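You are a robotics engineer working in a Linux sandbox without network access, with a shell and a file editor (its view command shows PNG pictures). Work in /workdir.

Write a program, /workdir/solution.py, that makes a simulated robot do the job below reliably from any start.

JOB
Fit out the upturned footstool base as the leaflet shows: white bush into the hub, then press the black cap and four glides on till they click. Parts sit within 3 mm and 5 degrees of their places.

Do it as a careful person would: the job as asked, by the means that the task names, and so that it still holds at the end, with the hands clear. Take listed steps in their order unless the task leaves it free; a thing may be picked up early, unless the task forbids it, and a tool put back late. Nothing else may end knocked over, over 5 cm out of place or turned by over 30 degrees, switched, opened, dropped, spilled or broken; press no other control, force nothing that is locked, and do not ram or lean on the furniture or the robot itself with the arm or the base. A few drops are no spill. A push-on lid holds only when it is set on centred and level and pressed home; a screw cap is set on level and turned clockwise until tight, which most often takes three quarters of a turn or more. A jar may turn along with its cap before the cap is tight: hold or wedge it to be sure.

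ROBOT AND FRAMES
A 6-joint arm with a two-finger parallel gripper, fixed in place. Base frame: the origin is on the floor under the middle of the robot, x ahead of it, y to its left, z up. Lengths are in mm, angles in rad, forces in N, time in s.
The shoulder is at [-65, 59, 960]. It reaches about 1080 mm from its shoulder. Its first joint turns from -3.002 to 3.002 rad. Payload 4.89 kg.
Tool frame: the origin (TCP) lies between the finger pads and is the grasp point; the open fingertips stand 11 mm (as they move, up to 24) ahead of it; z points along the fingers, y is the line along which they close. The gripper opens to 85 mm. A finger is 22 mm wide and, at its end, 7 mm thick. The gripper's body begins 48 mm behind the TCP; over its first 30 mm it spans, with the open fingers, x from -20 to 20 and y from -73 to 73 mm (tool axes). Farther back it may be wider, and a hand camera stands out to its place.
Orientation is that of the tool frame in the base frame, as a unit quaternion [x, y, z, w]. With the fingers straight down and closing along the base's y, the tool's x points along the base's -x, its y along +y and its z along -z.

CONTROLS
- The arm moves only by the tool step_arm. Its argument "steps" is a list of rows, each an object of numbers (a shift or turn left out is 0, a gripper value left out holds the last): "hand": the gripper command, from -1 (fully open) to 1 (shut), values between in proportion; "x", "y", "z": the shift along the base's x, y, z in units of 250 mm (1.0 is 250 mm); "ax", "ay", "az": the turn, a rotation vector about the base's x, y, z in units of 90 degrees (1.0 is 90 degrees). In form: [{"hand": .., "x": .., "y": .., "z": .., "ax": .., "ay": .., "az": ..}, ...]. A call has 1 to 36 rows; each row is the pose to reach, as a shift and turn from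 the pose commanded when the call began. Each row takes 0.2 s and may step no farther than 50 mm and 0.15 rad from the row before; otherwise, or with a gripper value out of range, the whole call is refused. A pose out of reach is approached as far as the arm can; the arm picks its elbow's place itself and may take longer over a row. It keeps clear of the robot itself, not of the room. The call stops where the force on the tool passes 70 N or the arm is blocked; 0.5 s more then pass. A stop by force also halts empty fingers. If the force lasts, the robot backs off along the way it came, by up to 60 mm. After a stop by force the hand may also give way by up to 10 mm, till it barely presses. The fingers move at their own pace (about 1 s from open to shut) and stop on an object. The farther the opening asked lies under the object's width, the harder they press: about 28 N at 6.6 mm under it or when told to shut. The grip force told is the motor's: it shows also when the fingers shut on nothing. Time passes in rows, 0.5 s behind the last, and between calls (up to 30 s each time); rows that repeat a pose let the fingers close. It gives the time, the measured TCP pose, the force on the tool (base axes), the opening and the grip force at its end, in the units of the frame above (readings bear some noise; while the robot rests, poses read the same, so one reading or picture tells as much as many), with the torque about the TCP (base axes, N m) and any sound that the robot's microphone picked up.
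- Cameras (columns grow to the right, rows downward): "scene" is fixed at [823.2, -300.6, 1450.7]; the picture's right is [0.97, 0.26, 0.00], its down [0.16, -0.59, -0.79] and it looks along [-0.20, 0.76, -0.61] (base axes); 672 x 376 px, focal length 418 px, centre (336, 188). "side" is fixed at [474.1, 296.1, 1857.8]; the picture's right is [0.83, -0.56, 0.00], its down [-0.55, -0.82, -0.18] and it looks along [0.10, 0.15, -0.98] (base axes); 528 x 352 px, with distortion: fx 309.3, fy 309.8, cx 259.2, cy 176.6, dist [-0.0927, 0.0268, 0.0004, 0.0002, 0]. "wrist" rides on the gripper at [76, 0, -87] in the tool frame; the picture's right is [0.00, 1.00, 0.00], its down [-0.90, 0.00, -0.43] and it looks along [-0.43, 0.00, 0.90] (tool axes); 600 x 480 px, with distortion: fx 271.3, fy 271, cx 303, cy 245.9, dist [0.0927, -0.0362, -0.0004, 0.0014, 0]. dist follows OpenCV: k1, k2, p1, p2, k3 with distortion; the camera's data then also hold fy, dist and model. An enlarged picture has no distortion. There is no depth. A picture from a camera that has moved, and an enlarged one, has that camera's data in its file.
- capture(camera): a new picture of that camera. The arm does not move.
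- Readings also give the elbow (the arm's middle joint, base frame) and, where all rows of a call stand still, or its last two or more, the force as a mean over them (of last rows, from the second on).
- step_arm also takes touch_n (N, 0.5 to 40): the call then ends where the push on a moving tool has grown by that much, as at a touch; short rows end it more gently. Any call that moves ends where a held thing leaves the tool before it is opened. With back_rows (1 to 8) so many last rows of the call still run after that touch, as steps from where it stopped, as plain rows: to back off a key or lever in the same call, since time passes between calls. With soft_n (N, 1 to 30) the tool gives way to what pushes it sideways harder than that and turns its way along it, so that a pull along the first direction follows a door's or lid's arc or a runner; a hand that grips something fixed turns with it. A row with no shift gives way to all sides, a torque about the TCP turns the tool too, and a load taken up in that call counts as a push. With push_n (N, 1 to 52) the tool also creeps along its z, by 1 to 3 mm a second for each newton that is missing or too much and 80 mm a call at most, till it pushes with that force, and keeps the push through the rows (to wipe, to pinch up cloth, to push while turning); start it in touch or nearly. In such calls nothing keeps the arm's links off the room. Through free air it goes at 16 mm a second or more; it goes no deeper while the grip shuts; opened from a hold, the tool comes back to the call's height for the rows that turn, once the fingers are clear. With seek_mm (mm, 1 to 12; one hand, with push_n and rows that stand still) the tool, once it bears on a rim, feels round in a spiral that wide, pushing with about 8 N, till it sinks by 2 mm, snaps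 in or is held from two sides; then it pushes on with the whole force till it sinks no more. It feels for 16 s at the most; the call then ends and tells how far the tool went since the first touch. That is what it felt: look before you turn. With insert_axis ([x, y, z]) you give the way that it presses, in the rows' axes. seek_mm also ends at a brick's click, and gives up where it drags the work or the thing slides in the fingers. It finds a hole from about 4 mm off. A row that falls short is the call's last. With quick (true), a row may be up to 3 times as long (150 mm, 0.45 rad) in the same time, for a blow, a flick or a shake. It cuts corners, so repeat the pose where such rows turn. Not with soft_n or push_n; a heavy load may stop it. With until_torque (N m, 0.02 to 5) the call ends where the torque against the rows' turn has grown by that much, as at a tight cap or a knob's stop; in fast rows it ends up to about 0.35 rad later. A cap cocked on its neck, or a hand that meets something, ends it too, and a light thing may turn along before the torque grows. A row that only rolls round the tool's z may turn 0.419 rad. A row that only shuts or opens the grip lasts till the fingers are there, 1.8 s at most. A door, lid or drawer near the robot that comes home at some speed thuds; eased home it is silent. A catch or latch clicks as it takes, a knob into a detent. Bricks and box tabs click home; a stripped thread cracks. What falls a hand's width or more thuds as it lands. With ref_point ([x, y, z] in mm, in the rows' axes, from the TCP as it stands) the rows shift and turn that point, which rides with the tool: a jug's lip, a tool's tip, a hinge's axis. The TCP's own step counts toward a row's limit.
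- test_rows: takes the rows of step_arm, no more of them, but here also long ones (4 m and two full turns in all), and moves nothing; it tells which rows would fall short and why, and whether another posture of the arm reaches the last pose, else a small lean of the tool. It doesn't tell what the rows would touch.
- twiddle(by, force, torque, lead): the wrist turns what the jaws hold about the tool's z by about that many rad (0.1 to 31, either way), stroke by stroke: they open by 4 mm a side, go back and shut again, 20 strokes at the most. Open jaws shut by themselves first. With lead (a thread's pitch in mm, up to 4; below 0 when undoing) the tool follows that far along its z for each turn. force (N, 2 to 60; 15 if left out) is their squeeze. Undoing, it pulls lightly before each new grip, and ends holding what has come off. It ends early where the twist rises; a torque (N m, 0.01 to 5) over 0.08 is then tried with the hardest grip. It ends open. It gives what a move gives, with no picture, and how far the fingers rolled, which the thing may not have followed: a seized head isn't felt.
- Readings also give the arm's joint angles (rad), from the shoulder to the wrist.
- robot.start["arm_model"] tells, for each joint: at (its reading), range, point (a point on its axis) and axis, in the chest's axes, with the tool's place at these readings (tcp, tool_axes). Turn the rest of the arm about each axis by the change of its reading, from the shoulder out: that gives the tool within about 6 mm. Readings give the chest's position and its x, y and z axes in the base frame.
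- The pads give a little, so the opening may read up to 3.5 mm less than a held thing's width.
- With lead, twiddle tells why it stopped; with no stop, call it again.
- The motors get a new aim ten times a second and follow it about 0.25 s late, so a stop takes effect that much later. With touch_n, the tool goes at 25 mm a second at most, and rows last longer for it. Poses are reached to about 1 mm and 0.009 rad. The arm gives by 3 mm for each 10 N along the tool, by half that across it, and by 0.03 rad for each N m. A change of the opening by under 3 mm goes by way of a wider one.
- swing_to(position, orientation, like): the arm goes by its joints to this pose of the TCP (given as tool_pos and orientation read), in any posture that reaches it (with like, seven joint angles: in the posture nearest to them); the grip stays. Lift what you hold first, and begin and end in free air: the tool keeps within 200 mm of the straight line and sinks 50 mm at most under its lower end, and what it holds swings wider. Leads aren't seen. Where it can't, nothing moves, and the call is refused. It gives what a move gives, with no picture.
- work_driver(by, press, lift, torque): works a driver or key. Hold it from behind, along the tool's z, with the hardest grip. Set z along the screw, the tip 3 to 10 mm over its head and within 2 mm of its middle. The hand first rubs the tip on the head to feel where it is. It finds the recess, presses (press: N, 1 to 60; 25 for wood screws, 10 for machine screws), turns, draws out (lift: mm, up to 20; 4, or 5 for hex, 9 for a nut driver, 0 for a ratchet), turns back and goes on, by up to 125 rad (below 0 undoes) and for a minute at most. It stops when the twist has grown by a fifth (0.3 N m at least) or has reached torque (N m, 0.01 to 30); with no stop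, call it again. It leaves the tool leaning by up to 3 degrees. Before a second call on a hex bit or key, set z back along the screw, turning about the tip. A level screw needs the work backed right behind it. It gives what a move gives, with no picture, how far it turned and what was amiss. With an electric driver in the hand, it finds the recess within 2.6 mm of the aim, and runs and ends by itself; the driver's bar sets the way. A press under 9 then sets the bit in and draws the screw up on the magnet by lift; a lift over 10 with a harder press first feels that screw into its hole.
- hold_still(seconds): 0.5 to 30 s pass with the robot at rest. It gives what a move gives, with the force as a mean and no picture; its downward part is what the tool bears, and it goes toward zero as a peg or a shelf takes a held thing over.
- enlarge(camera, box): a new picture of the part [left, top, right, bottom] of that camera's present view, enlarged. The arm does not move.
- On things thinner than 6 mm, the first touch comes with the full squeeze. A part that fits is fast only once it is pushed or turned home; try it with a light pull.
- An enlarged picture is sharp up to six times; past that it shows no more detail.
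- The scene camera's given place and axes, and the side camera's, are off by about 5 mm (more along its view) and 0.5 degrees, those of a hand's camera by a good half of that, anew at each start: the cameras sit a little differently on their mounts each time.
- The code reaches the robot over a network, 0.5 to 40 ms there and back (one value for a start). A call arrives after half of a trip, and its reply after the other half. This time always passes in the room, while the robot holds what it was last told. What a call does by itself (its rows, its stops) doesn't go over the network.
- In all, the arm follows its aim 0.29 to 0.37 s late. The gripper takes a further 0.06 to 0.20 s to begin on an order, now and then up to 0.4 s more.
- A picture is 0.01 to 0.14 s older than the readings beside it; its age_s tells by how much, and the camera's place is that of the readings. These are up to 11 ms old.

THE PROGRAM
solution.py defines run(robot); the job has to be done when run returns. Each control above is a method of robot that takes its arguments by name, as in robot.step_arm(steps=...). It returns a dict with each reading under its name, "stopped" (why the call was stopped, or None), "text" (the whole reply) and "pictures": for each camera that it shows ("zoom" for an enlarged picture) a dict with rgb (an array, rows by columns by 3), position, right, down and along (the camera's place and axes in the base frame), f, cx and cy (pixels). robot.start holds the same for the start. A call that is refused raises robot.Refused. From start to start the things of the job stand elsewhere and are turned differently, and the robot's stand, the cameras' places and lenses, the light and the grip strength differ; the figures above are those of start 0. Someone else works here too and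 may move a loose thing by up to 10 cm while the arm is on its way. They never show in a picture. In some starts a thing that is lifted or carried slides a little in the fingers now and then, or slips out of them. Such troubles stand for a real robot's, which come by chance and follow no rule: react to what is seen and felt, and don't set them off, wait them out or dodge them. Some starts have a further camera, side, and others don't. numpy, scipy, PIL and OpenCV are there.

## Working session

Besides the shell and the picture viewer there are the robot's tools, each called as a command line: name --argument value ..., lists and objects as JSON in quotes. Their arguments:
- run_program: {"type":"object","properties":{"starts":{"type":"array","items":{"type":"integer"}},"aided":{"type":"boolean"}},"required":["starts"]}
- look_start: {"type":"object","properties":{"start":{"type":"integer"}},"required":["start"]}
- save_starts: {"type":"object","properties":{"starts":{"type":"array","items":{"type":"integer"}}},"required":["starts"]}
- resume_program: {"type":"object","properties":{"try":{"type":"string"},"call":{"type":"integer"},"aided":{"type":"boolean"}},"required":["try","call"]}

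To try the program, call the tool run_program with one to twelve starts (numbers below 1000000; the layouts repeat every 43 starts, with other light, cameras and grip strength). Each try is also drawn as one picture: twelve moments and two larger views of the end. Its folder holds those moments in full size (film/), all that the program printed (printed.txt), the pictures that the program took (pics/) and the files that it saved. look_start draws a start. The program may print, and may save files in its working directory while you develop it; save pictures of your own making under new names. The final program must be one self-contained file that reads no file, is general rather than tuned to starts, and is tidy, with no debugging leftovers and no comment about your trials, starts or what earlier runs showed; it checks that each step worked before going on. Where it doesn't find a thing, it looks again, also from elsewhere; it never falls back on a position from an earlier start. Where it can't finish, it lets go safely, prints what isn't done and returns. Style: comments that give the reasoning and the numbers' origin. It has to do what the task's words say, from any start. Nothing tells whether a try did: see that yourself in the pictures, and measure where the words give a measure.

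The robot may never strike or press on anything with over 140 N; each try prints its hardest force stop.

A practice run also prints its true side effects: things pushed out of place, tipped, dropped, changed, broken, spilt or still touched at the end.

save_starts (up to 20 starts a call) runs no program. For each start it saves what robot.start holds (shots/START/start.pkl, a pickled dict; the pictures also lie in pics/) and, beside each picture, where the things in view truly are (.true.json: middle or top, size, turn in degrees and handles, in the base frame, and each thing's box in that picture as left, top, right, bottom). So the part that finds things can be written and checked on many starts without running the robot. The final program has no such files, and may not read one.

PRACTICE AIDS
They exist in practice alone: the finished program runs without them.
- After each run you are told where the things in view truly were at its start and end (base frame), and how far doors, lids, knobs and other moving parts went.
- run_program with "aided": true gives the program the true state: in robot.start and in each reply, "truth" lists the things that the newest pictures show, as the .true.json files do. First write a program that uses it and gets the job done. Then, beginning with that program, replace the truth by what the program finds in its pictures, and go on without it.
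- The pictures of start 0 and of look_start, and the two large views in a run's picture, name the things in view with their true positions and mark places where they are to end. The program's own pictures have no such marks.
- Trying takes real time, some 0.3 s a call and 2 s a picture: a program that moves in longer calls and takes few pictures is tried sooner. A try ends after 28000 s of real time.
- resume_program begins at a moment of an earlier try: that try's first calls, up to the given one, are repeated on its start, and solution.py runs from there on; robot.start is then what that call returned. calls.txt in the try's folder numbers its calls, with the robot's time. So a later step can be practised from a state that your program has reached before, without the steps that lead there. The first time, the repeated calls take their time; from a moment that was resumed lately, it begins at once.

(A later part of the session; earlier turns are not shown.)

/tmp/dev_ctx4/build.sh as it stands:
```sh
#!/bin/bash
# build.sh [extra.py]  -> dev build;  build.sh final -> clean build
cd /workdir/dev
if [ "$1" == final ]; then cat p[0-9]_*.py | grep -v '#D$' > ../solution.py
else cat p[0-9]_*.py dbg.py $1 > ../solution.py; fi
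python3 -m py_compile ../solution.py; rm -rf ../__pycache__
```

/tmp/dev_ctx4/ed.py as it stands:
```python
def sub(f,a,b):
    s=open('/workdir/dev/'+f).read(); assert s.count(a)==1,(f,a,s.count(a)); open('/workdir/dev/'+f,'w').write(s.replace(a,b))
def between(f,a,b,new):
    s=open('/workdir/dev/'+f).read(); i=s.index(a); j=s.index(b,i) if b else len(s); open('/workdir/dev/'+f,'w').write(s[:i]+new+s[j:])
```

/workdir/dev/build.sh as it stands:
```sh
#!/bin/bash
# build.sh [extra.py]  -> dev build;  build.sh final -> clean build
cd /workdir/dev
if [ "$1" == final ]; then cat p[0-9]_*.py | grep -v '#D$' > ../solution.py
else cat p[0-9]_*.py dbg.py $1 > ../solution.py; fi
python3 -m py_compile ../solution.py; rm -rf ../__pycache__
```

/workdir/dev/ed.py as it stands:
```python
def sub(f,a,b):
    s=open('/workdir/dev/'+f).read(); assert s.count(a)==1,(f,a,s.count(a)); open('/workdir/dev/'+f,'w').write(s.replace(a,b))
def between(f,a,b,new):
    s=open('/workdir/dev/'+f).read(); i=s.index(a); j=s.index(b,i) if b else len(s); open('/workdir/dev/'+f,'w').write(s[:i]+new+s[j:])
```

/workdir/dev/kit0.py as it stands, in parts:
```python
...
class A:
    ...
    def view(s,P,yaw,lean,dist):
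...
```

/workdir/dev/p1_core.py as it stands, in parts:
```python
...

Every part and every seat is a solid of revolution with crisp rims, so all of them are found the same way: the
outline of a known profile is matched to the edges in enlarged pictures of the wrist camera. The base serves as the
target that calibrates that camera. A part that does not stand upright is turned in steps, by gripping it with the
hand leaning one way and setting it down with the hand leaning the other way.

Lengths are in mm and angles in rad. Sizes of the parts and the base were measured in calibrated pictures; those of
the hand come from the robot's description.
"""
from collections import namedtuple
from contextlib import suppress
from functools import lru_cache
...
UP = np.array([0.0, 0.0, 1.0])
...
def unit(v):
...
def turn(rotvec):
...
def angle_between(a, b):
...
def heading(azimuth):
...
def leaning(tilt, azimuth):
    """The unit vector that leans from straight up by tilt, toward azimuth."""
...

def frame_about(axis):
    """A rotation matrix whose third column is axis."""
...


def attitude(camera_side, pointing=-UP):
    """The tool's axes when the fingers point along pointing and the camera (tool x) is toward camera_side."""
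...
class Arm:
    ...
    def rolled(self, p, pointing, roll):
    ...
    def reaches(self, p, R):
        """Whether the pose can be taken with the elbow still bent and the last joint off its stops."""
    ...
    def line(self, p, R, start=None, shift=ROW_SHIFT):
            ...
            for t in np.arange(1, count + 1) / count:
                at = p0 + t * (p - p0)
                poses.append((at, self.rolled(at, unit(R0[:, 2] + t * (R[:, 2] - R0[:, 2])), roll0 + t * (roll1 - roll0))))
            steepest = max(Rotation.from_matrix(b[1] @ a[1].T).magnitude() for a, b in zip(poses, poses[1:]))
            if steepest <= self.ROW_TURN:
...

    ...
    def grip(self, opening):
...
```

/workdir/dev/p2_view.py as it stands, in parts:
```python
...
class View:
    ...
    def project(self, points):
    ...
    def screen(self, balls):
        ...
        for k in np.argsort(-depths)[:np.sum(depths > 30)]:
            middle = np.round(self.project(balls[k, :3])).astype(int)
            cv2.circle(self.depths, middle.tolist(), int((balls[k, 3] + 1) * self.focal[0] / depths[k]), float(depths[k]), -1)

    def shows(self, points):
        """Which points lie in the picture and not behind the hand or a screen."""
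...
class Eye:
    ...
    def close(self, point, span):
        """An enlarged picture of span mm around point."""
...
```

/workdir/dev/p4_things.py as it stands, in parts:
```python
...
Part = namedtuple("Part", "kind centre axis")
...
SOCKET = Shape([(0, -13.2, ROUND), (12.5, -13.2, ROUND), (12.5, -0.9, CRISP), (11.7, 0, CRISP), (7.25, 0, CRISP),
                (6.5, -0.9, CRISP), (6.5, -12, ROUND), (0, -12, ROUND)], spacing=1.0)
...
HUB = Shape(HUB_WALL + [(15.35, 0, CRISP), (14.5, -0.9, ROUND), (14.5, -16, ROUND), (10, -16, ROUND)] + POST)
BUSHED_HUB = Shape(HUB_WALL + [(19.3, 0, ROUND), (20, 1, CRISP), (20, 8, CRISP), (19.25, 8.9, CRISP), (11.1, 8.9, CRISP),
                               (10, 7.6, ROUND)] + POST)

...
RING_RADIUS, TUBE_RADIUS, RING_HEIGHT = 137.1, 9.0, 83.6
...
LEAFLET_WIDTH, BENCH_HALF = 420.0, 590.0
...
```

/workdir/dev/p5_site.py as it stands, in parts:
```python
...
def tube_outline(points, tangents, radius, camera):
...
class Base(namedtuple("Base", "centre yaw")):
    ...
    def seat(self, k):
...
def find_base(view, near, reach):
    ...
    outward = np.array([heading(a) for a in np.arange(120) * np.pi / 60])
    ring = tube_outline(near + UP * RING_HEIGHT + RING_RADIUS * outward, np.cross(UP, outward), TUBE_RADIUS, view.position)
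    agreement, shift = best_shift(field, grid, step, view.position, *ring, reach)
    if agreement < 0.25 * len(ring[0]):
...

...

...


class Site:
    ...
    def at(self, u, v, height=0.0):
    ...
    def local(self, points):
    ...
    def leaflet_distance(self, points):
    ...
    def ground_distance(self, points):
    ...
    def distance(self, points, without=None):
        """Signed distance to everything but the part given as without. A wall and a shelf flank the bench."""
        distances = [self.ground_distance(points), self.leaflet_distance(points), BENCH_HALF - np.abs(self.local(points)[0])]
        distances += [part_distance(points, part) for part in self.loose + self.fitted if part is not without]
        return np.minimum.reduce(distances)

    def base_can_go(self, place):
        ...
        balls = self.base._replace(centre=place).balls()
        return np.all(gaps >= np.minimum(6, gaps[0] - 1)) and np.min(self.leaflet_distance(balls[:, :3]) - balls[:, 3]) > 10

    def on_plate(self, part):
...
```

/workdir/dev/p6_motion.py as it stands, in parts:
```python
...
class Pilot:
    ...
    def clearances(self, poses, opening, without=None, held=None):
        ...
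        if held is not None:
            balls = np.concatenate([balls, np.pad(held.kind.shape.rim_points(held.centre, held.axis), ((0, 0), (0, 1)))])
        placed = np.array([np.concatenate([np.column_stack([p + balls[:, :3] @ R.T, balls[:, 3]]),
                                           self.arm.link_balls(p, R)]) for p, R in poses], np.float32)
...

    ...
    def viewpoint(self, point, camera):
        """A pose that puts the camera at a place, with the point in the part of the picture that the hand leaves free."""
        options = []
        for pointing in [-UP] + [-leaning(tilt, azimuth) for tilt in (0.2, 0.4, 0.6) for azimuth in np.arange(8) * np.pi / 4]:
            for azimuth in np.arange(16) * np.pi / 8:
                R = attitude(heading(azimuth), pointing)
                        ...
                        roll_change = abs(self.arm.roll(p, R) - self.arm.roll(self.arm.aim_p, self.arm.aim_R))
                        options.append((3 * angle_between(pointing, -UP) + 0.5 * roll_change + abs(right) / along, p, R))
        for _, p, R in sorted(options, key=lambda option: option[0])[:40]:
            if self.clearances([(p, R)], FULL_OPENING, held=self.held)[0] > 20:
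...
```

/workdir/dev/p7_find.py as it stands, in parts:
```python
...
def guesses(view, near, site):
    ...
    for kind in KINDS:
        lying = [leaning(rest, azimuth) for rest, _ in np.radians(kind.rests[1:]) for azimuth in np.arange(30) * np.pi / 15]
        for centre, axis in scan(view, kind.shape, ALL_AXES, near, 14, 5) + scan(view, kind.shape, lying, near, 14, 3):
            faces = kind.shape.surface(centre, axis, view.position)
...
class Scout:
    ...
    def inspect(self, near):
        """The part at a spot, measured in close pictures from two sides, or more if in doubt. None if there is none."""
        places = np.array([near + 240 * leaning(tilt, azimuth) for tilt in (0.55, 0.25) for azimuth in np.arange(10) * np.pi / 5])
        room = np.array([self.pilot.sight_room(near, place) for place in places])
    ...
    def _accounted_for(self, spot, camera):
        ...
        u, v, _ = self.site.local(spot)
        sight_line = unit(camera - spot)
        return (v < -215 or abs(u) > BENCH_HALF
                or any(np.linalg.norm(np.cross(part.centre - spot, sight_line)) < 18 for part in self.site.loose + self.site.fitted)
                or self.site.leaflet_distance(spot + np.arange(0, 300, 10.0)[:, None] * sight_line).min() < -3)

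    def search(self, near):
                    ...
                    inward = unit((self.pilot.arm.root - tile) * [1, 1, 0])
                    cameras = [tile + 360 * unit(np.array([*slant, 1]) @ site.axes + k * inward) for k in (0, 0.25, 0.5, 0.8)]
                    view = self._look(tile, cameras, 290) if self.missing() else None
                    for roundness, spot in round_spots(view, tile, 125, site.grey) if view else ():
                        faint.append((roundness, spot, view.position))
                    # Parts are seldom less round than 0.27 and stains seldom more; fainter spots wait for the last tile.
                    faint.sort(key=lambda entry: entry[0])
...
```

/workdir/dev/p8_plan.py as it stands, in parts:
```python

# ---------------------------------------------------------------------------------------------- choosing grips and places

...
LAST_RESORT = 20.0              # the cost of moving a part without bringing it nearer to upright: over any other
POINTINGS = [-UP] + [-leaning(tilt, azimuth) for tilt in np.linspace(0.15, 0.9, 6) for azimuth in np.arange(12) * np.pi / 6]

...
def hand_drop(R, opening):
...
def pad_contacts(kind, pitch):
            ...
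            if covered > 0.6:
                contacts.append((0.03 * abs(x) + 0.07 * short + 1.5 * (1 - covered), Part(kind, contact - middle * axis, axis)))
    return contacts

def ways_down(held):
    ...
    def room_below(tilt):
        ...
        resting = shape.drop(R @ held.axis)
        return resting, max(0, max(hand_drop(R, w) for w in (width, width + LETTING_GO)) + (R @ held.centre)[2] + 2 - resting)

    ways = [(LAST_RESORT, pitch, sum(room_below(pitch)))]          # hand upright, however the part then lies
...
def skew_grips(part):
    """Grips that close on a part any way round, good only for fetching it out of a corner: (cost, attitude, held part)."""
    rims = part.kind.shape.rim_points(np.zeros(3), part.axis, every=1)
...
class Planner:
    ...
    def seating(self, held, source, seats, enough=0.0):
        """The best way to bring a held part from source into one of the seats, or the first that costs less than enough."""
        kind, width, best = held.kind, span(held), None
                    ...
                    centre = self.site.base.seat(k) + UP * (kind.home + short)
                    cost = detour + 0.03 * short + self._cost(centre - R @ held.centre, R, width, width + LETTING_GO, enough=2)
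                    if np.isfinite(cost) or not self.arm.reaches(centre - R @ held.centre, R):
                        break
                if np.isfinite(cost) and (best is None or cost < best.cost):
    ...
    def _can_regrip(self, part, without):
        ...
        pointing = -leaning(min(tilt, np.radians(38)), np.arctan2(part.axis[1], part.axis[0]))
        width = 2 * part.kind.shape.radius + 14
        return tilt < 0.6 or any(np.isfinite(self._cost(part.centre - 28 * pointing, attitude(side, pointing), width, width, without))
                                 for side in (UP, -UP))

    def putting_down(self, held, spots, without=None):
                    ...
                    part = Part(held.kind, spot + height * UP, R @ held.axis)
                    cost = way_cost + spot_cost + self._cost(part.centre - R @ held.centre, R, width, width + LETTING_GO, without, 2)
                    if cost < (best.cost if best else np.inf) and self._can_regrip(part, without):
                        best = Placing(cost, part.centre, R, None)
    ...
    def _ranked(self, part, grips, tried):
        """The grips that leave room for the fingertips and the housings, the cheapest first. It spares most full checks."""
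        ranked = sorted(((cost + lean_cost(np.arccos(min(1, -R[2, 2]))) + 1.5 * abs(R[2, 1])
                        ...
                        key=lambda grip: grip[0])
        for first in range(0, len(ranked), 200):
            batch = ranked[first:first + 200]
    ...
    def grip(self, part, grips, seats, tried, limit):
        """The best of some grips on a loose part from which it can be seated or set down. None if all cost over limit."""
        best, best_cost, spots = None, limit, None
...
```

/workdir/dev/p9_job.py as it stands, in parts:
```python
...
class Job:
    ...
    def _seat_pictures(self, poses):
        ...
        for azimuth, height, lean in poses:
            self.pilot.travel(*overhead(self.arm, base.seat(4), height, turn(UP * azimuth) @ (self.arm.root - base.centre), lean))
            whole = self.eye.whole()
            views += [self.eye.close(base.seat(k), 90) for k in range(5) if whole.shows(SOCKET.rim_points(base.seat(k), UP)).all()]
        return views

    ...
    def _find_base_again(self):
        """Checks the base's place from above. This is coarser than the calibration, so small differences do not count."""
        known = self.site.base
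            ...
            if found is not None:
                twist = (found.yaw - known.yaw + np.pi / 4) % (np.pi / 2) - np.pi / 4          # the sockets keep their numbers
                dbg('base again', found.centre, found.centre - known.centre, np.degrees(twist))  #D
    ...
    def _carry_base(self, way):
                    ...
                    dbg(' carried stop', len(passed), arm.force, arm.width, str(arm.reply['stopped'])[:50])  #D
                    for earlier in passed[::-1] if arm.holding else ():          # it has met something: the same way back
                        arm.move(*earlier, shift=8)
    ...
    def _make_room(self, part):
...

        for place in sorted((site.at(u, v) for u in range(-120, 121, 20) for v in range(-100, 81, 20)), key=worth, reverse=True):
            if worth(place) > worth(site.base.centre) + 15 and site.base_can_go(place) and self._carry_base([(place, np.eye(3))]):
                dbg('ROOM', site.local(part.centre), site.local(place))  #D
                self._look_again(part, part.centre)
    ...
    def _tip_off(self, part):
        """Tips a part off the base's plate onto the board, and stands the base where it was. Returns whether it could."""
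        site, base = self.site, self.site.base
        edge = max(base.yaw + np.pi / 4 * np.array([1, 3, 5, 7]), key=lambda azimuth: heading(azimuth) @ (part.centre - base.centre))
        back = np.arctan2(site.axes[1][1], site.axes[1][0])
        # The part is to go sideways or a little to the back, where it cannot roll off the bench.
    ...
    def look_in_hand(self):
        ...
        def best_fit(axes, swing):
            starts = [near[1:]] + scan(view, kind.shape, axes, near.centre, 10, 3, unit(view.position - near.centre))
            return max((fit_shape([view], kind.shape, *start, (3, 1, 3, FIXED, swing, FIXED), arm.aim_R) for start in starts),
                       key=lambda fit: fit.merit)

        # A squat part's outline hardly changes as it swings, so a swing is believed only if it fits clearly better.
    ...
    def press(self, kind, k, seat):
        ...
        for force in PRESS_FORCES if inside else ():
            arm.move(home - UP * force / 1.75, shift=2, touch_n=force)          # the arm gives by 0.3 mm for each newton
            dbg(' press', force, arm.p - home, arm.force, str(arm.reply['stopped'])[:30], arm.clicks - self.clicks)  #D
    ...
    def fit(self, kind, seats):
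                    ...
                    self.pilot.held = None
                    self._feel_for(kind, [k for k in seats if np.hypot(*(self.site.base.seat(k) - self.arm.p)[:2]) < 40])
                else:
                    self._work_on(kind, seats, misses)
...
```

```bash
cd /workdir/dev; python3 - <<'E'
from ed import *
sub('p1_core.py','''                at = p0 + t * (p - p0)
                poses.append((at, self.rolled(at, unit(R0[:, 2] + t * (R[:, 2] - R0[:, 2])), roll0 + t * (roll1 - roll0))))
''','''                at, pointing = p0 + t * (p - p0), unit(R0[:, 2] + t * (R[:, 2] - R0[:, 2]))
                poses.append((at, self.rolled(at, pointing, roll0 + t * (roll1 - roll0))))
''')
between('p1_core.py','Every part and every seat','Lengths are in mm','''Every part and every seat is a solid of revolution with crisp rims, so all of them are found the same way: the
outline of a known profile is matched to the edges in enlarged pictures of the wrist camera. The base serves as the
target that calibrates that camera. A part that does not stand upright is turned in steps, by gripping it with the
hand leaning one way and setting it down with the hand leaning the other way. Each part is measured again in the
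fingers, lowered into its seat by touch and pressed with the fingertips till it is heard or felt to be home.

A part that has been moved, or has slipped from the fingers, is searched for anew. If it lies where the hand has no
room, the base is shifted or tipped by its hub to free it, and is then put back.

''')
sub('p2_view.py','''            middle = np.round(self.project(balls[k, :3])).astype(int)
            cv2.circle(self.depths, middle.tolist(), int((balls[k, 3] + 1) * self.focal[0] / depths[k]), float(depths[k]), -1)
''','''            middle = np.round(self.project(balls[k, :3])).astype(int)
            radius = int((balls[k, 3] + 1) * self.focal[0] / depths[k])
            cv2.circle(self.depths, middle.tolist(), radius, float(depths[k]), -1)
''')
sub('p4_things.py','''(19.25, 8.9, CRISP), (11.1, 8.9, CRISP),
                               (10, 7.6, ROUND)]''','''(19.25, 8.9, CRISP),
                               (11.1, 8.9, CRISP), (10, 7.6, ROUND)]''')
sub('p5_site.py','''    ring = tube_outline(near + UP * RING_HEIGHT + RING_RADIUS * outward, np.cross(UP, outward), TUBE_RADIUS, view.position)
''','''    centre_line = near + UP * RING_HEIGHT + RING_RADIUS * outward
    ring = tube_outline(centre_line, np.cross(UP, outward), TUBE_RADIUS, view.position)
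''')
sub('p5_site.py','''        distances = [self.ground_distance(points), self.leaflet_distance(points), BENCH_HALF - np.abs(self.local(points)[0])]
''','''        to_flank = BENCH_HALF - np.abs(self.local(points)[0])
        distances = [self.ground_distance(points), self.leaflet_distance(points), to_flank]
''')
sub('p5_site.py','''        return np.all(gaps >= np.minimum(6, gaps[0] - 1)) and np.min(self.leaflet_distance(balls[:, :3]) - balls[:, 3]) > 10
''','''        to_leaflet = np.min(self.leaflet_distance(balls[:, :3]) - balls[:, 3])
        return np.all(gaps >= np.minimum(6, gaps[0] - 1)) and to_leaflet > 10
''')
sub('p6_motion.py','''            balls = np.concatenate([balls, np.pad(held.kind.shape.rim_points(held.centre, held.axis), ((0, 0), (0, 1)))])
''','''            rims = held.kind.shape.rim_points(held.centre, held.axis)
            balls = np.concatenate([balls, np.pad(rims, ((0, 0), (0, 1)))])
''')
sub('p6_motion.py','with the point in the part of the picture that the hand leaves free."""','with the point in the picture and clear of the fingers."""')
sub('p6_motion.py','''        for pointing in [-UP] + [-leaning(tilt, azimuth) for tilt in (0.2, 0.4, 0.6) for azimuth in np.arange(8) * np.pi / 4]:
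''','''        for pointing in -fan((0.2, 0.4, 0.6), 8, with_upright=True):
''')
sub('p6_motion.py','''                        options.append((3 * angle_between(pointing, -UP) + 0.5 * roll_change + abs(right) / along, p, R))
''','''                        cost = 3 * angle_between(pointing, -UP) + 0.5 * roll_change + abs(right) / along
                        options.append((cost, p, R))
''')
sub('p1_core.py','''def frame_about(axis):''','''def fan(tilts, count, with_upright=False):
    """Unit vectors that lean by each of the tilts, toward count azimuths all round."""
    azimuths = np.arange(count) * 2 * np.pi / count
    return np.array([UP] * with_upright + [leaning(tilt, azimuth) for tilt in tilts for azimuth in azimuths])


def frame_about(axis):''')
sub('p7_find.py','''        lying = [leaning(rest, azimuth) for rest, _ in np.radians(kind.rests[1:]) for azimuth in np.arange(30) * np.pi / 15]
''','''        lying = fan(np.radians([rest for rest, _ in kind.rests[1:]]), 30)      # the likely axes get a finer search
''')
sub('p7_find.py','''np.array([near + 240 * leaning(tilt, azimuth) for tilt in (0.55, 0.25) for azimuth in np.arange(10) * np.pi / 5])''','''near + 240 * fan((0.55, 0.25), 10)''')
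sub('p7_find.py','''        sight_line = unit(camera - spot)
        return (v < -215 or abs(u) > BENCH_HALF
                or any(np.linalg.norm(np.cross(part.centre - spot, sight_line)) < 18 for part in self.site.loose + self.site.fitted)
''','''        sight_line, known = unit(camera - spot), self.site.loose + self.site.fitted
        return (v < -215 or abs(u) > BENCH_HALF
                or any(np.linalg.norm(np.cross(part.centre - spot, sight_line)) < 18 for part in known)
''')
sub('p7_find.py','''                    cameras = [tile + 360 * unit(np.array([*slant, 1]) @ site.axes + k * inward) for k in (0, 0.25, 0.5, 0.8)]
''','''                    cameras = [tile + 360 * unit([*slant, 1] @ site.axes + k * inward) for k in (0, 0.25, 0.5, 0.8)]
''')
sub('p7_find.py','''# Parts are seldom less round than 0.27 and stains seldom more; fainter spots wait for the last tile.''','''# A part's outline scores over about 0.27; fainter spots, mostly stains, wait for the last tile.''')
sub('p8_plan.py','# ---------------------------------------------------------------------------------------------- choosing grips and places','# '+'-'*92+' choosing grips and places')
sub('p8_plan.py','''[-UP] + [-leaning(tilt, azimuth) for tilt in np.linspace(0.15, 0.9, 6) for azimuth in np.arange(12) * np.pi / 6]''','''-fan(np.linspace(0.15, 0.9, 6), 12, with_upright=True)''')
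sub('p8_plan.py','''                contacts.append((0.03 * abs(x) + 0.07 * short + 1.5 * (1 - covered), Part(kind, contact - middle * axis, axis)))
''','''                cost = 0.03 * abs(x) + 0.07 * short + 1.5 * (1 - covered)
                contacts.append((cost, Part(kind, contact - middle * axis, axis)))
''')
sub('p8_plan.py','''        return resting, max(0, max(hand_drop(R, w) for w in (width, width + LETTING_GO)) + (R @ held.centre)[2] + 2 - resting)
''','''        fingers_below = max(hand_drop(R, width), hand_drop(R, width + LETTING_GO)) + (R @ held.centre)[2]
        return resting, max(0, fingers_below + 2 - resting)
''')
sub('p8_plan.py','any way round, good only for fetching it out of a corner: (cost, attitude, held part)."""','any way round, only to fetch it out of a corner: (cost, attitude, held part)."""')
sub('p8_plan.py','into one of the seats, or the first that costs less than enough."""','into one of the seats, or the first cheaper than enough."""')
sub('p8_plan.py','''                    cost = detour + 0.03 * short + self._cost(centre - R @ held.centre, R, width, width + LETTING_GO, enough=2)
                    if np.isfinite(cost) or not self.arm.reaches(centre - R @ held.centre, R):
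''','''                    p = centre - R @ held.centre
                    cost = detour + 0.03 * short + self._cost(p, R, width, width + LETTING_GO, enough=2)
                    if np.isfinite(cost) or not self.arm.reaches(p, R):
''')
sub('p8_plan.py','''        width = 2 * part.kind.shape.radius + 14
        return tilt < 0.6 or any(np.isfinite(self._cost(part.centre - 28 * pointing, attitude(side, pointing), width, width, without))
''','''        p, width = part.centre - 28 * pointing, 2 * part.kind.shape.radius + 14
        return tilt < 0.6 or any(np.isfinite(self._cost(p, attitude(side, pointing), width, width, without))
''')
sub('p8_plan.py','''                    cost = way_cost + spot_cost + self._cost(part.centre - R @ held.centre, R, width, width + LETTING_GO, without, 2)
''','''                    p = part.centre - R @ held.centre
                    cost = way_cost + spot_cost + self._cost(p, R, width, width + LETTING_GO, without, enough=2)
''')
between('p8_plan.py','        """The grips that leave room for the fingertips','        for first in range','''        """The grips that pass a quick check of the room for fingertips and housings, the cheapest first."""
        def attitude_cost(R):
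            like_failed = sum(np.linalg.norm(R - other) < 0.7 for other in tried)
            return lean_cost(np.arccos(min(1, -R[2, 2]))) + 1.5 * abs(R[2, 1]) + like_failed

        ranked = sorted(((cost + attitude_cost(R), R, held) for cost, R, held in grips), key=lambda grip: grip[0])
''')
sub('p8_plan.py','"""The best of some grips on a loose part from which it can be seated or set down. None if all cost over limit."""','"""The best of some grips from which a loose part can be seated or set down. None if all cost over limit."""')
sub('p9_job.py','''            self.pilot.travel(*overhead(self.arm, base.seat(4), height, turn(UP * azimuth) @ (self.arm.root - base.centre), lean))
            whole = self.eye.whole()
            views += [self.eye.close(base.seat(k), 90) for k in range(5) if whole.shows(SOCKET.rim_points(base.seat(k), UP)).all()]
''','''            camera_side = turn(UP * azimuth) @ (self.arm.root - base.centre)
            self.pilot.travel(*overhead(self.arm, base.seat(4), height, camera_side, lean))
            whole = self.eye.whole()
            views += [self.eye.close(seat, 90) for seat in map(base.seat, range(5))
                      if whole.shows(SOCKET.rim_points(seat, UP)).all()]
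''')
sub('p9_job.py','This is coarser than the calibration, so small differences do not count."""','This is coarser than the calibration, so small changes are ignored."""')
sub('p9_job.py','''% (np.pi / 2) - np.pi / 4          # the sockets keep their numbers''','''% (np.pi / 2) - np.pi / 4      # sockets keep their numbers''')
sub('p9_job.py','''else ():          # it has met something: the same way back''','''else ():      # it has met something: the same way back''')
sub('p9_job.py','''        for place in sorted((site.at(u, v) for u in range(-120, 121, 20) for v in range(-100, 81, 20)), key=worth, reverse=True):
            if worth(place) > worth(site.base.centre) + 15 and site.base_can_go(place) and self._carry_base([(place, np.eye(3))]):
''','''        places = [site.at(u, v) for u in range(-120, 121, 20) for v in range(-100, 81, 20)]
        for place in sorted(places, key=worth, reverse=True):
            worthwhile = worth(place) > worth(site.base.centre) + 15
            if worthwhile and site.base_can_go(place) and self._carry_base([(place, np.eye(3))]):
''')
sub('p9_job.py','''"""Tips a part off the base's plate onto the board, and stands the base where it was. Returns whether it could."""''','''"""Tips a part off the base's plate and stands the base where it was. Returns whether it could."""''')
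sub('p9_job.py','''        edge = max(base.yaw + np.pi / 4 * np.array([1, 3, 5, 7]), key=lambda azimuth: heading(azimuth) @ (part.centre - base.centre))
''','''        edges = base.yaw + np.pi / 4 * np.array([1, 3, 5, 7])
        edge = max(edges, key=lambda azimuth: heading(azimuth) @ (part.centre - base.centre))
''')
sub('p9_job.py','''            return max((fit_shape([view], kind.shape, *start, (3, 1, 3, FIXED, swing, FIXED), arm.aim_R) for start in starts),
                       key=lambda fit: fit.merit)
''','''            fits = [fit_shape([view], kind.shape, *pose, (3, 1, 3, FIXED, swing, FIXED), arm.aim_R) for pose in poses]
            return max(fits, key=lambda fit: fit.merit)
''')
sub('p9_job.py','            starts = [near[1:]]','            poses = [near[1:]]')
sub('p9_job.py','''touch_n=force)          # the arm gives by 0.3 mm for each newton''','''touch_n=force)      # the arm gives by 0.3 mm a newton''')
sub('p9_job.py','''                    self._feel_for(kind, [k for k in seats if np.hypot(*(self.site.base.seat(k) - self.arm.p)[:2]) < 40])
''','''                    below = [k for k in seats if np.hypot(*(self.site.base.seat(k) - self.arm.p)[:2]) < 40]
                    self._feel_for(kind, below)
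''')
E
./build.sh final; cd ..; awk 'length>120{print FNR": "$0}' solution.py
python3 - <<'E'
import ast,re,collections
s=open('/workdir/solution.py').read(); t=ast.parse(s)
names=collections.Counter(re.findall(r'[A-Za-z_]\w*',re.sub(r'#.*','',s)))
for n in ast.walk(t):
    if isinstance(n,(ast.FunctionDef,ast.ClassDef)) and names[n.name]<2: print('unused def',n.name)
    if isinstance(n,ast.Name) and isinstance(n.ctx,ast.Store) and names[n.id]<2: print('unused name',n.id,n.lineno)
    if isinstance(n,ast.Attribute) and isinstance(n.ctx,ast.Store) and names[n.attr]<2: print('unused attr',n.attr)
    if isinstance(n,ast.alias) and names[(n.asname or n.name)]<2: print('unused import',n.name)
for f in ast.walk(t):
    if isinstance(f,ast.FunctionDef):
        st={n.id for n in ast.walk(f) if isinstance(n,ast.Name) and isinstance(n.ctx,ast.Store)}|{a.arg for a in f.args.args}
        ld={n.id for n in ast.walk(f) if isinstance(n,ast.Name) and isinstance(n.ctx,ast.Load)}
        if st-ld-{'_','self'}: print(f.name,st-ld)
E
grep -n -E 'dbg|truth|#D' solution.py
```

```text
1054:        # A fit can settle some degrees beside the truth, so the tilts at which the part can rest are tried as well.
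```

```bash
cd /workdir/dev; python3 -c "
from ed import *
sub('p7_find.py','A fit can settle some degrees beside the truth, so the tilts at which the part can rest are tried as well.','A fit can settle some degrees off, so the tilts at which the part can rest are tried as well.')"; ./build.sh final; cp ../solution.py ../dev/final_A.txt
```

```text
(no output)
```

run_program --starts '[47,48,49,50,51,52,53,54,55,56,57,58]'

```text
start 47: the program ran to its end; ended at 505 s after 373 calls; force stops 0; side effects: none; picture: runs/027_start47/film.png
truly, at the start (base frame, mm): white hub bush middle [553.0, 529.0, 763.0], turned -178.0 degrees; black post cap middle [882.0, 162.0, 758.0], turned 30.0 degrees; grey foot glide middle [486.0, 474.0, 762.0], turned 16.0 degrees; grey foot glide middle [356.0, 462.0, 762.0], turned 134.0 degrees; grey foot glide middle [802.0, 112.0, 762.0], turned 69.0 degrees; grey foot glide middle [791.0, 170.0, 762.0], turned 180.0 degrees; footstool base middle [629.0, 304.0, 799.0], turned -45.0 degrees
truly, at the end (base frame, mm): white hub bush middle [629.0, 304.0, 822.0], turned 133.0 degrees; black post cap middle [629.0, 304.0, 841.0], turned 45.0 degrees; grey foot glide middle [629.0, 441.0, 847.0], turned -19.0 degrees; grey foot glide middle [492.0, 304.0, 847.0], turned 106.0 degrees; grey foot glide middle [629.0, 167.0, 847.0], turned 70.0 degrees; grey foot glide middle [766.0, 304.0, 847.0], turned -164.0 degrees; footstool base middle [629.0, 304.0, 799.0], turned -45.0 degrees; footstool job board middle [629.0, 304.0, 753.0], turned -45.0 degrees
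Trying again: the white bush is not where it was
Trying again: there is no clear way for the arm
Trying again: there is no clear way for the arm
Trying again: the glide has swung in the fingers
The bush, the cap and the four glides are fitted.

start 48: the program ran to its end; ended at 430 s after 305 calls; force stops 0; side effects: none; picture: runs/027_start48/film.png
truly, at the start (base frame, mm): white hub bush middle [488.0, 648.0, 763.0], turned 95.0 degrees; black post cap middle [822.0, 323.0, 758.0], turned -10.0 degrees; grey foot glide middle [392.0, 682.0, 762.0], turned 18.0 degrees; grey foot glide middle [454.0, 716.0, 762.0], turned -31.0 degrees; grey foot glide middle [703.0, 310.0, 762.0], turned 144.0 degrees; grey foot glide middle [723.0, 174.0, 762.0], turned -58.0 degrees; footstool base middle [559.0, 445.0, 799.0], turned -45.0 degrees
truly, at the end (base frame, mm): white hub bush middle [559.0, 446.0, 822.0], turned 105.0 degrees; black post cap middle [559.0, 446.0, 841.0], turned 5.0 degrees; grey foot glide middle [559.0, 583.0, 847.0], turned 4.0 degrees; grey foot glide middle [422.0, 446.0, 847.0], turned -48.0 degrees; grey foot glide middle [696.0, 446.0, 847.0], turned 163.0 degrees; grey foot glide middle [559.0, 309.0, 847.0], turned -44.0 degrees; footstool base middle [559.0, 446.0, 799.0], turned -45.0 degrees; footstool job board middle [559.0, 446.0, 753.0], turned -45.0 degrees; footstool leaflet middle [751.0, 678.0, 873.0], turned -47.0 degrees
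Trying again: the white bush was not gripped
The bush, the cap and the four glides are fitted.

start 49: the program ran to its end; ended at 454 s after 337 calls; force stops 0; side effects: none; picture: runs/027_start49/film.png
truly, at the start (base frame, mm): white hub bush middle [578.0, 745.0, 763.0], turned 89.0 degrees; black post cap middle [915.0, 460.0, 758.0], turned 128.0 degrees; grey foot glide middle [352.0, 595.0, 762.0], turned 47.0 degrees; grey foot glide middle [518.0, 790.0, 750.0], turned 42.0 degrees; grey foot glide middle [727.0, 199.0, 762.0], turned -112.0 degrees; grey foot glide middle [829.0, 278.0, 762.0], turned -121.0 degrees; footstool base middle [665.0, 481.0, 799.0], turned -45.0 degrees
truly, at the end (base frame, mm): white hub bush middle [665.0, 481.0, 822.0], turned 75.0 degrees; black post cap middle [665.0, 481.0, 841.0], turned 150.0 degrees; grey foot glide middle [528.0, 481.0, 847.0], turned 32.0 degrees; grey foot glide middle [665.0, 618.0, 847.0], turned 7.0 degrees; grey foot glide middle [802.0, 481.0, 847.0], turned -108.0 degrees; grey foot glide middle [665.0, 344.0, 847.0], turned -108.0 degrees; footstool base middle [665.0, 481.0, 799.0], turned -45.0 degrees; footstool job board middle [665.0, 481.0, 753.0], turned -45.0 degrees; footstool leaflet middle [856.0, 739.0, 873.0], turned -42.0 degrees
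The bush, the cap and the four glides are fitted.

start 50: the program ran to its end; ended at 509 s after 374 calls; force stops 0; side effects: none; picture: runs/027_start50/film.png
truly, at the start (base frame, mm): white hub bush middle [564.0, 559.0, 763.0], turned 161.0 degrees; black post cap middle [891.0, 291.0, 758.0], turned -35.0 degrees; grey foot glide middle [480.0, 433.0, 762.0], turned 139.0 degrees; grey foot glide middle [518.0, 619.0, 762.0], turned -176.0 degrees; grey foot glide middle [739.0, 117.0, 762.0], turned -169.0 degrees; grey foot glide middle [956.0, 283.0, 762.0], turned 140.0 degrees
truly, at the end (base frame, mm): white hub bush middle [700.0, 375.0, 822.0], turned 144.0 degrees; black post cap middle [700.0, 375.0, 841.0], turned -32.0 degrees; grey foot glide middle [563.0, 375.0, 847.0], turned 130.0 degrees; grey foot glide middle [700.0, 512.0, 847.0], turned 145.0 degrees; grey foot glide middle [700.0, 238.0, 847.0], turned -155.0 degrees; grey foot glide middle [837.0, 375.0, 847.0], turned 147.0 degrees; footstool base middle [700.0, 375.0, 799.0], turned -45.0 degrees; footstool job board middle [700.0, 375.0, 753.0], turned -45.0 degrees; footstool leaflet middle [934.0, 579.0, 873.0], turned -42.0 degrees
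Trying again: the black cap was not gripped
Trying again: the glide has swung in the fingers
The bush, the cap and the four glides are fitted.

start 51: the program ran to its end; ended at 513 s after 366 calls; force stops 0; side effects: none; picture: runs/027_start51/film.png
truly, at the start (base frame, mm): white hub bush middle [441.0, 694.0, 763.0], turned -57.0 degrees; black post cap middle [718.0, 210.0, 758.0], turned -66.0 degrees; grey foot glide middle [315.0, 511.0, 762.0], turned -152.0 degrees; grey foot glide middle [332.0, 623.0, 762.0], turned 141.0 degrees; grey foot glide middle [742.0, 116.0, 751.0], turned 127.0 degrees; grey foot glide middle [722.0, 303.0, 762.0], turned 148.0 degrees; footstool base middle [559.0, 445.0, 799.0], turned -45.0 degrees
truly, at the end (base frame, mm): white hub bush middle [559.0, 445.0, 822.0], turned -72.0 degrees; black post cap middle [559.0, 446.0, 842.0], turned -36.0 degrees; grey foot glide middle [422.0, 446.0, 847.0], turned -165.0 degrees; grey foot glide middle [559.0, 583.0, 847.0], turned 126.0 degrees; grey foot glide middle [559.0, 309.0, 847.0], turned -135.0 degrees; grey foot glide middle [696.0, 446.0, 847.0], turned 78.0 degrees; footstool base middle [559.0, 446.0, 799.0], turned -45.0 degrees; footstool job board middle [559.0, 446.0, 753.0], turned -45.0 degrees; footstool leaflet middle [785.0, 668.0, 873.0], turned -54.0 degrees
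Trying again: the glide is not where it was
The bush, the cap and the four glides are fitted.

start 52: the program ran to its end; ended at 435 s after 324 calls; force stops 0; side effects: none; picture: runs/027_start52/film.png
truly, at the start (base frame, mm): white hub bush middle [517.0, 650.0, 757.0], turned 141.0 degrees; black post cap middle [911.0, 155.0, 758.0], turned -42.0 degrees; grey foot glide middle [412.0, 356.0, 762.0], turned -169.0 degrees; grey foot glide middle [582.0, 583.0, 762.0], turned -178.0 degrees; grey foot glide middle [915.0, 280.0, 762.0], turned -128.0 degrees; grey foot glide middle [799.0, 215.0, 762.0], turned 39.0 degrees
truly, at the end (base frame, mm): white hub bush middle [665.0, 340.0, 822.0], turned 75.0 degrees; black post cap middle [665.0, 340.0, 841.0], turned -18.0 degrees; grey foot glide middle [528.0, 340.0, 847.0], turned -170.0 degrees; grey foot glide middle [665.0, 477.0, 847.0], turned 164.0 degrees; grey foot glide middle [665.0, 203.0, 847.0], turned -137.0 degrees; grey foot glide middle [802.0, 339.0, 847.0], turned 54.0 degrees; footstool base middle [665.0, 340.0, 799.0], turned -45.0 degrees; footstool job board middle [665.0, 339.0, 753.0], turned -45.0 degrees; footstool leaflet middle [924.0, 523.0, 873.0], turned -38.0 degrees
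The bush, the cap and the four glides are fitted.

start 53: the program ran to its end; ended at 485 s after 345 calls; force stops 0; side effects: none; picture: runs/027_start53/film.png
truly, at the start (base frame, mm): white hub bush middle [339.0, 583.0, 763.0], turned 14.0 degrees; black post cap middle [914.0, 383.0, 758.0], turned 115.0 degrees; grey foot glide middle [366.0, 475.0, 762.0], turned 164.0 degrees; grey foot glide middle [442.0, 638.0, 763.0], turned -155.0 degrees; grey foot glide middle [769.0, 206.0, 762.0], turned 91.0 degrees; grey foot glide middle [825.0, 233.0, 762.0], turned 48.0 degrees
truly, at the end (base frame, mm): white hub bush middle [629.0, 445.0, 822.0], turned -15.0 degrees; black post cap middle [629.0, 445.0, 841.0], turned 134.0 degrees; grey foot glide middle [492.0, 445.0, 847.0], turned 153.0 degrees; grey foot glide middle [629.0, 582.0, 847.0], turned -162.0 degrees; grey foot glide middle [766.0, 445.0, 847.0], turned 103.0 degrees; grey foot glide middle [629.0, 308.0, 847.0], turned 61.0 degrees; footstool base middle [629.0, 445.0, 799.0], turned -45.0 degrees; footstool job board middle [629.0, 445.0, 753.0], turned -45.0 degrees; footstool leaflet middle [825.0, 715.0, 873.0], turned -52.0 degrees
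Trying again: the black cap was not gripped
The bush, the cap and the four glides are fitted.

start 54: the program ran to its end; ended at 374 s after 294 calls; force stops 0; side effects: none; picture: runs/027_start54/film.png
truly, at the start (base frame, mm): white hub bush middle [559.0, 713.0, 763.0], turned -5.0 degrees; black post cap middle [873.0, 286.0, 758.0], turned -70.0 degrees; grey foot glide middle [357.0, 510.0, 762.0], turned -74.0 degrees; grey foot glide middle [374.0, 592.0, 762.0], turned 94.0 degrees; grey foot glide middle [680.0, 198.0, 762.0], turned -75.0 degrees; grey foot glide middle [816.0, 209.0, 762.0], turned -80.0 degrees; footstool base middle [629.0, 445.0, 799.0], turned -45.0 degrees
truly, at the end (base frame, mm): white hub bush middle [629.0, 446.0, 822.0], turned -21.0 degrees; black post cap middle [629.0, 446.0, 841.0], turned -56.0 degrees; grey foot glide middle [492.0, 446.0, 847.0], turned -90.0 degrees; grey foot glide middle [629.0, 583.0, 847.0], turned 80.0 degrees; grey foot glide middle [629.0, 309.0, 847.0], turned -61.0 degrees; grey foot glide middle [766.0, 446.0, 847.0], turned -66.0 degrees; footstool base middle [629.0, 446.0, 799.0], turned -45.0 degrees; footstool leaflet middle [807.0, 715.0, 873.0], turned -41.0 degrees; footstool job board middle [629.0, 445.0, 753.0], turned -45.0 degrees
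The bush, the cap and the four glides are fitted.

start 55: the program ran to its end; ended at 371 s after 292 calls; force stops 0; side effects: none; picture: runs/027_start55/film.png
truly, at the start (base frame, mm): white hub bush middle [617.0, 645.0, 763.0], turned -155.0 degrees; black post cap middle [776.0, 270.0, 758.0], turned -139.0 degrees; grey foot glide middle [442.0, 381.0, 751.0], turned -129.0 degrees; grey foot glide middle [380.0, 484.0, 762.0], turned 75.0 degrees; grey foot glide middle [856.0, 330.0, 762.0], turned -75.0 degrees; grey foot glide middle [896.0, 292.0, 762.0], turned 0.0 degrees; footstool base middle [665.0, 410.0, 799.0], turned -45.0 degrees; footstool job board middle [665.0, 410.0, 753.0], turned -45.0 degrees
truly, at the end (base frame, mm): white hub bush middle [665.0, 410.0, 822.0], turned 180.0 degrees; black post cap middle [665.0, 410.0, 841.0], turned -122.0 degrees; grey foot glide middle [528.0, 410.0, 847.0], turned -129.0 degrees; grey foot glide middle [665.0, 547.0, 847.0], turned 58.0 degrees; grey foot glide middle [802.0, 410.0, 847.0], turned -76.0 degrees; grey foot glide middle [665.0, 273.0, 847.0], turned 0.0 degrees; footstool base middle [665.0, 410.0, 799.0], turned -45.0 degrees; footstool job board middle [665.0, 410.0, 753.0], turned -45.0 degrees; footstool leaflet middle [930.0, 596.0, 873.0], turned -38.0 degrees
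The bush, the cap and the four glides are fitted.

start 56: the program ran to its end; ended at 729 s after 492 calls; force stops 0; side effects: none; picture: runs/027_start56/film.png
truly, at the start (base frame, mm): white hub bush middle [483.0, 761.0, 757.0], turned -154.0 degrees; black post cap middle [694.0, 205.0, 758.0], turned -130.0 degrees; grey foot glide middle [571.0, 740.0, 762.0], turned 158.0 degrees; grey foot glide middle [350.0, 497.0, 762.0], turned -121.0 degrees; grey foot glide middle [739.0, 301.0, 762.0], turned -127.0 degrees; grey foot glide middle [934.0, 358.0, 762.0], turned 160.0 degrees; footstool base middle [629.0, 445.0, 799.0], turned -45.0 degrees; footstool job board middle [629.0, 445.0, 753.0], turned -45.0 degrees
truly, at the end (base frame, mm): white hub bush middle [629.0, 445.0, 822.0], turned 135.0 degrees; black post cap middle [629.0, 445.0, 841.0], turned -115.0 degrees; grey foot glide middle [629.0, 582.0, 847.0], turned 148.0 degrees; grey foot glide middle [492.0, 445.0, 847.0], turned -140.0 degrees; grey foot glide middle [629.0, 308.0, 847.0], turned -115.0 degrees; grey foot glide middle [766.0, 446.0, 847.0], turned 175.0 degrees; footstool base middle [629.0, 445.0, 799.0], turned -45.0 degrees; footstool job board middle [629.0, 445.0, 753.0], turned -45.0 degrees
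The bush, the cap and the four glides are fitted.

start 57: the program ran to its end; ended at 390 s after 313 calls; force stops 0; side effects: none; picture: runs/027_start57/film.png
truly, at the start (base frame, mm): white hub bush middle [515.0, 663.0, 763.0], turned 113.0 degrees; black post cap middle [895.0, 287.0, 758.0], turned -118.0 degrees; grey foot glide middle [441.0, 580.0, 762.0], turned -148.0 degrees; grey foot glide middle [525.0, 551.0, 762.0], turned -74.0 degrees; grey foot glide middle [852.0, 339.0, 762.0], turned -151.0 degrees; grey foot glide middle [804.0, 217.0, 762.0], turned 120.0 degrees; footstool base middle [629.0, 375.0, 799.0], turned -45.0 degrees; footstool job board middle [629.0, 375.0, 753.0], turned -45.0 degrees
truly, at the end (base frame, mm): white hub bush middle [630.0, 375.0, 822.0], turned 79.0 degrees; black post cap middle [629.0, 375.0, 841.0], turned -101.0 degrees; grey foot glide middle [492.0, 375.0, 847.0], turned -171.0 degrees; grey foot glide middle [629.0, 512.0, 847.0], turned -79.0 degrees; grey foot glide middle [629.0, 238.0, 847.0], turned -153.0 degrees; grey foot glide middle [766.0, 375.0, 847.0], turned 128.0 degrees; footstool base middle [629.0, 375.0, 799.0], turned -45.0 degrees; footstool job board middle [629.0, 375.0, 753.0], turned -45.0 degrees
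The bush, the cap and the four glides are fitted.

start 58: the program ran to its end; ended at 401 s after 312 calls; force stops 0; side effects: none; picture: runs/027_start58/film.png
truly, at the start (base frame, mm): white hub bush middle [425.0, 508.0, 763.0], turned -11.0 degrees; black post cap middle [634.0, 188.0, 754.0], turned -150.0 degrees; grey foot glide middle [336.0, 528.0, 762.0], turned 130.0 degrees; grey foot glide middle [330.0, 602.0, 751.0], turned 25.0 degrees; grey foot glide middle [887.0, 248.0, 751.0], turned -157.0 degrees; grey foot glide middle [703.0, 232.0, 762.0], turned -76.0 degrees
truly, at the end (base frame, mm): white hub bush middle [629.0, 445.0, 822.0], turned -27.0 degrees; black post cap middle [629.0, 446.0, 841.0], turned 29.0 degrees; grey foot glide middle [492.0, 446.0, 847.0], turned 115.0 degrees; grey foot glide middle [629.0, 583.0, 847.0], turned 9.0 degrees; grey foot glide middle [766.0, 446.0, 847.0], turned -142.0 degrees; grey foot glide middle [629.0, 309.0, 847.0], turned -62.0 degrees; footstool base middle [629.0, 446.0, 799.0], turned -45.0 degrees; footstool leaflet middle [847.0, 659.0, 873.0], turned -49.0 degrees; footstool job board middle [629.0, 445.0, 753.0], turned -45.0 degrees
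Trying again: the black cap is not where it was
The bush, the cap and the four glides are fitted.
```

```bash
cd /workdir; head -c 1500 runs/027_start47/calls.txt; echo; for d in runs/027*; do echo -n "$(basename $d) snaps $(grep -c -i -E 'snap|click' $d/calls.txt) left $(grep -c 'left the tool' $d/calls.txt) thud $(grep -c -i thud $d/calls.txt); "; done
```

```text
1 1.1 s step_arm
2 3.8 s step_arm
3 4.8 s hold_still
4 4.8 s capture
5 6.6 s step_arm
6 7.6 s hold_still
7 7.6 s capture
8 7.7 s enlarge
9 7.7 s enlarge
10 7.7 s enlarge
11 7.7 s enlarge
12 7.8 s enlarge
13 11.4 s step_arm
14 12.5 s hold_still
15 12.5 s capture
16 12.5 s enlarge
17 12.5 s enlarge
18 12.6 s enlarge
19 17.3 s step_arm
20 19.9 s step_arm
21 20.9 s hold_still
22 20.9 s capture
23 20.9 s enlarge
24 21.0 s enlarge
25 21.0 s enlarge
26 21.0 s enlarge
27 24.9 s step_arm
28 25.9 s hold_still
29 25.9 s capture
30 25.9 s enlarge
31 25.9 s enlarge
32 26.0 s enlarge
33 26.0 s enlarge
34 26.0 s enlarge
35 29.9 s step_arm
36 30.9 s hold_still
37 30.9 s capture
38 34.3 s step_arm
39 35.4 s hold_still
40 35.4 s enlarge
41 37.1 s step_arm
42 38.2 s hold_still
43 38.2 s enlarge
44 42.4 s step_arm
45 43.4 s hold_still
46 43.4 s enlarge
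47 48.3 s step_arm
48 49.3 s hold_still
49 49.3 s enlarge
50 51.3 s step_arm
51 52.3 s hold_still
52 52.4 s enlarge
53 56.6 s step_arm
54 57.6 s hold_still
55 57.6 s enlarge
56 62.5 s step_arm
57 63.5 s hold_still
58 63.5 s enlarge
59 65.6 s step_arm
60 66.6 s hold_still
61 66.6 s enlarge
62 68.4 s step_arm
63 69.4 s hold_still
64 69.4 s enlarge
65 74.1 s step_arm
66 75.1 s hold_still
67 75.1 s enlarge
68 81.6 s step_arm
69 82.6 s hold_still
70 82.6 s enlarge
71 84.7 s step_arm
72 85.7 s hold_still
73 85.7 s enlarge
74 87.9 s step_arm
75 88.9 s hold_still
76 88.9 s enlarge
77 91.9 s step_arm
78 92.9 s hold_still
79 92.9 s enlarge
80 98.8 s step_ar
027_start47 snaps 0 left 0 thud 0; 027_start48 snaps 0 left 0 thud 0; 027_start49 snaps 0 left 0 thud 0; 027_start50 snaps 0 left 0 thud 0; 027_start51 snaps 0 left 0 thud 0; 027_start52 snaps 0 left 0 thud 0; 027_start53 snaps 0 left 0 thud 0; 027_start54 snaps 0 left 0 thud 0; 027_start55 snaps 0 left 0 thud 0; 027_start56 snaps 0 left 0 thud 0; 027_start57 snaps 0 left 0 thud 0; 027_start58 snaps 0 left 0 thud 0; 
```

View /workdir/runs/027_start47/film.png

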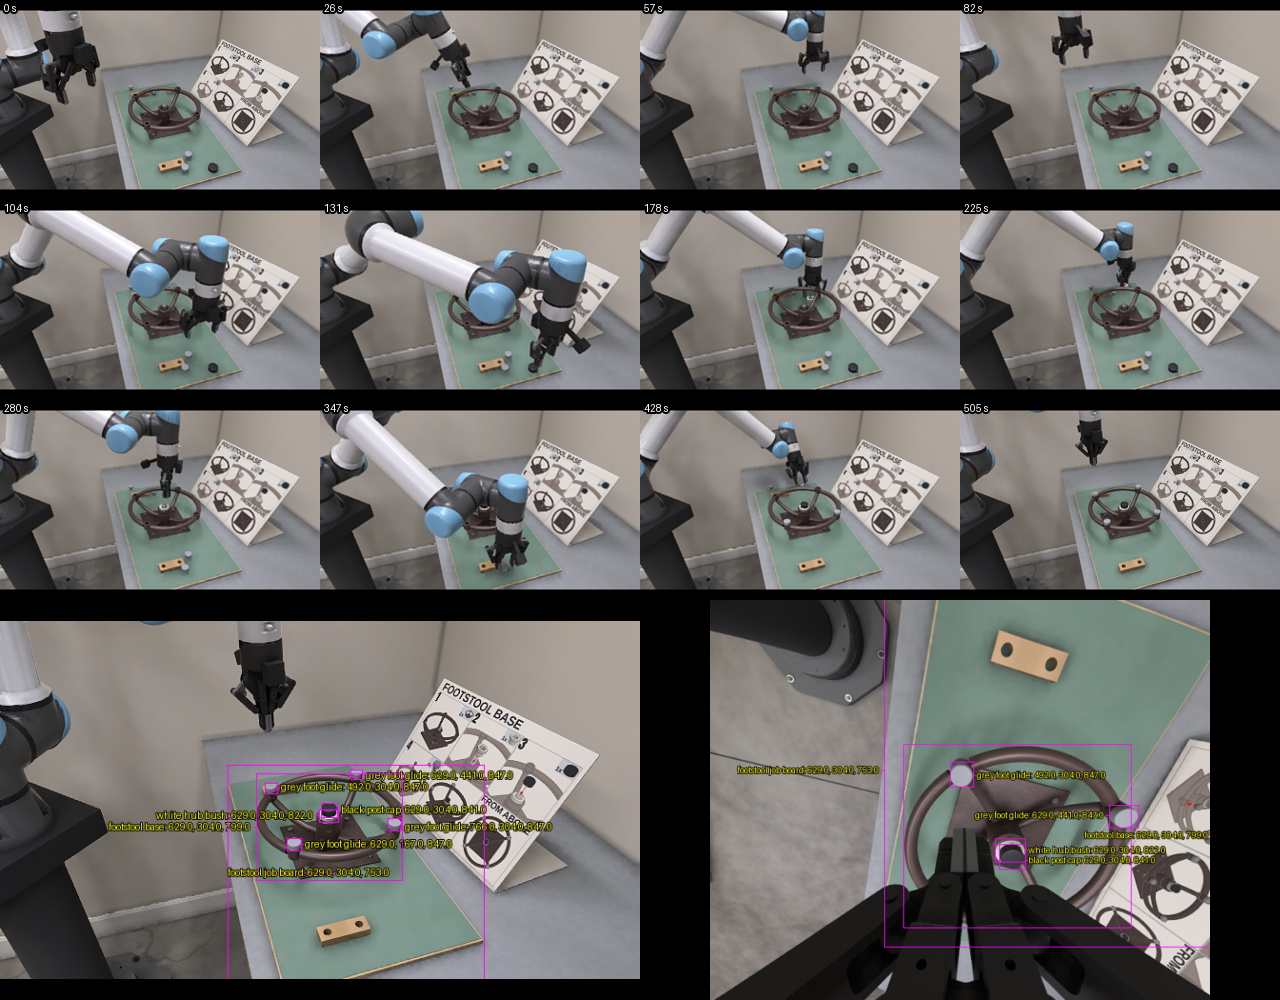

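```bash
cd /workdir; rm -rf runs/01* runs/02[0-3]*; dev/build.sh
```

```text
(no output)
```

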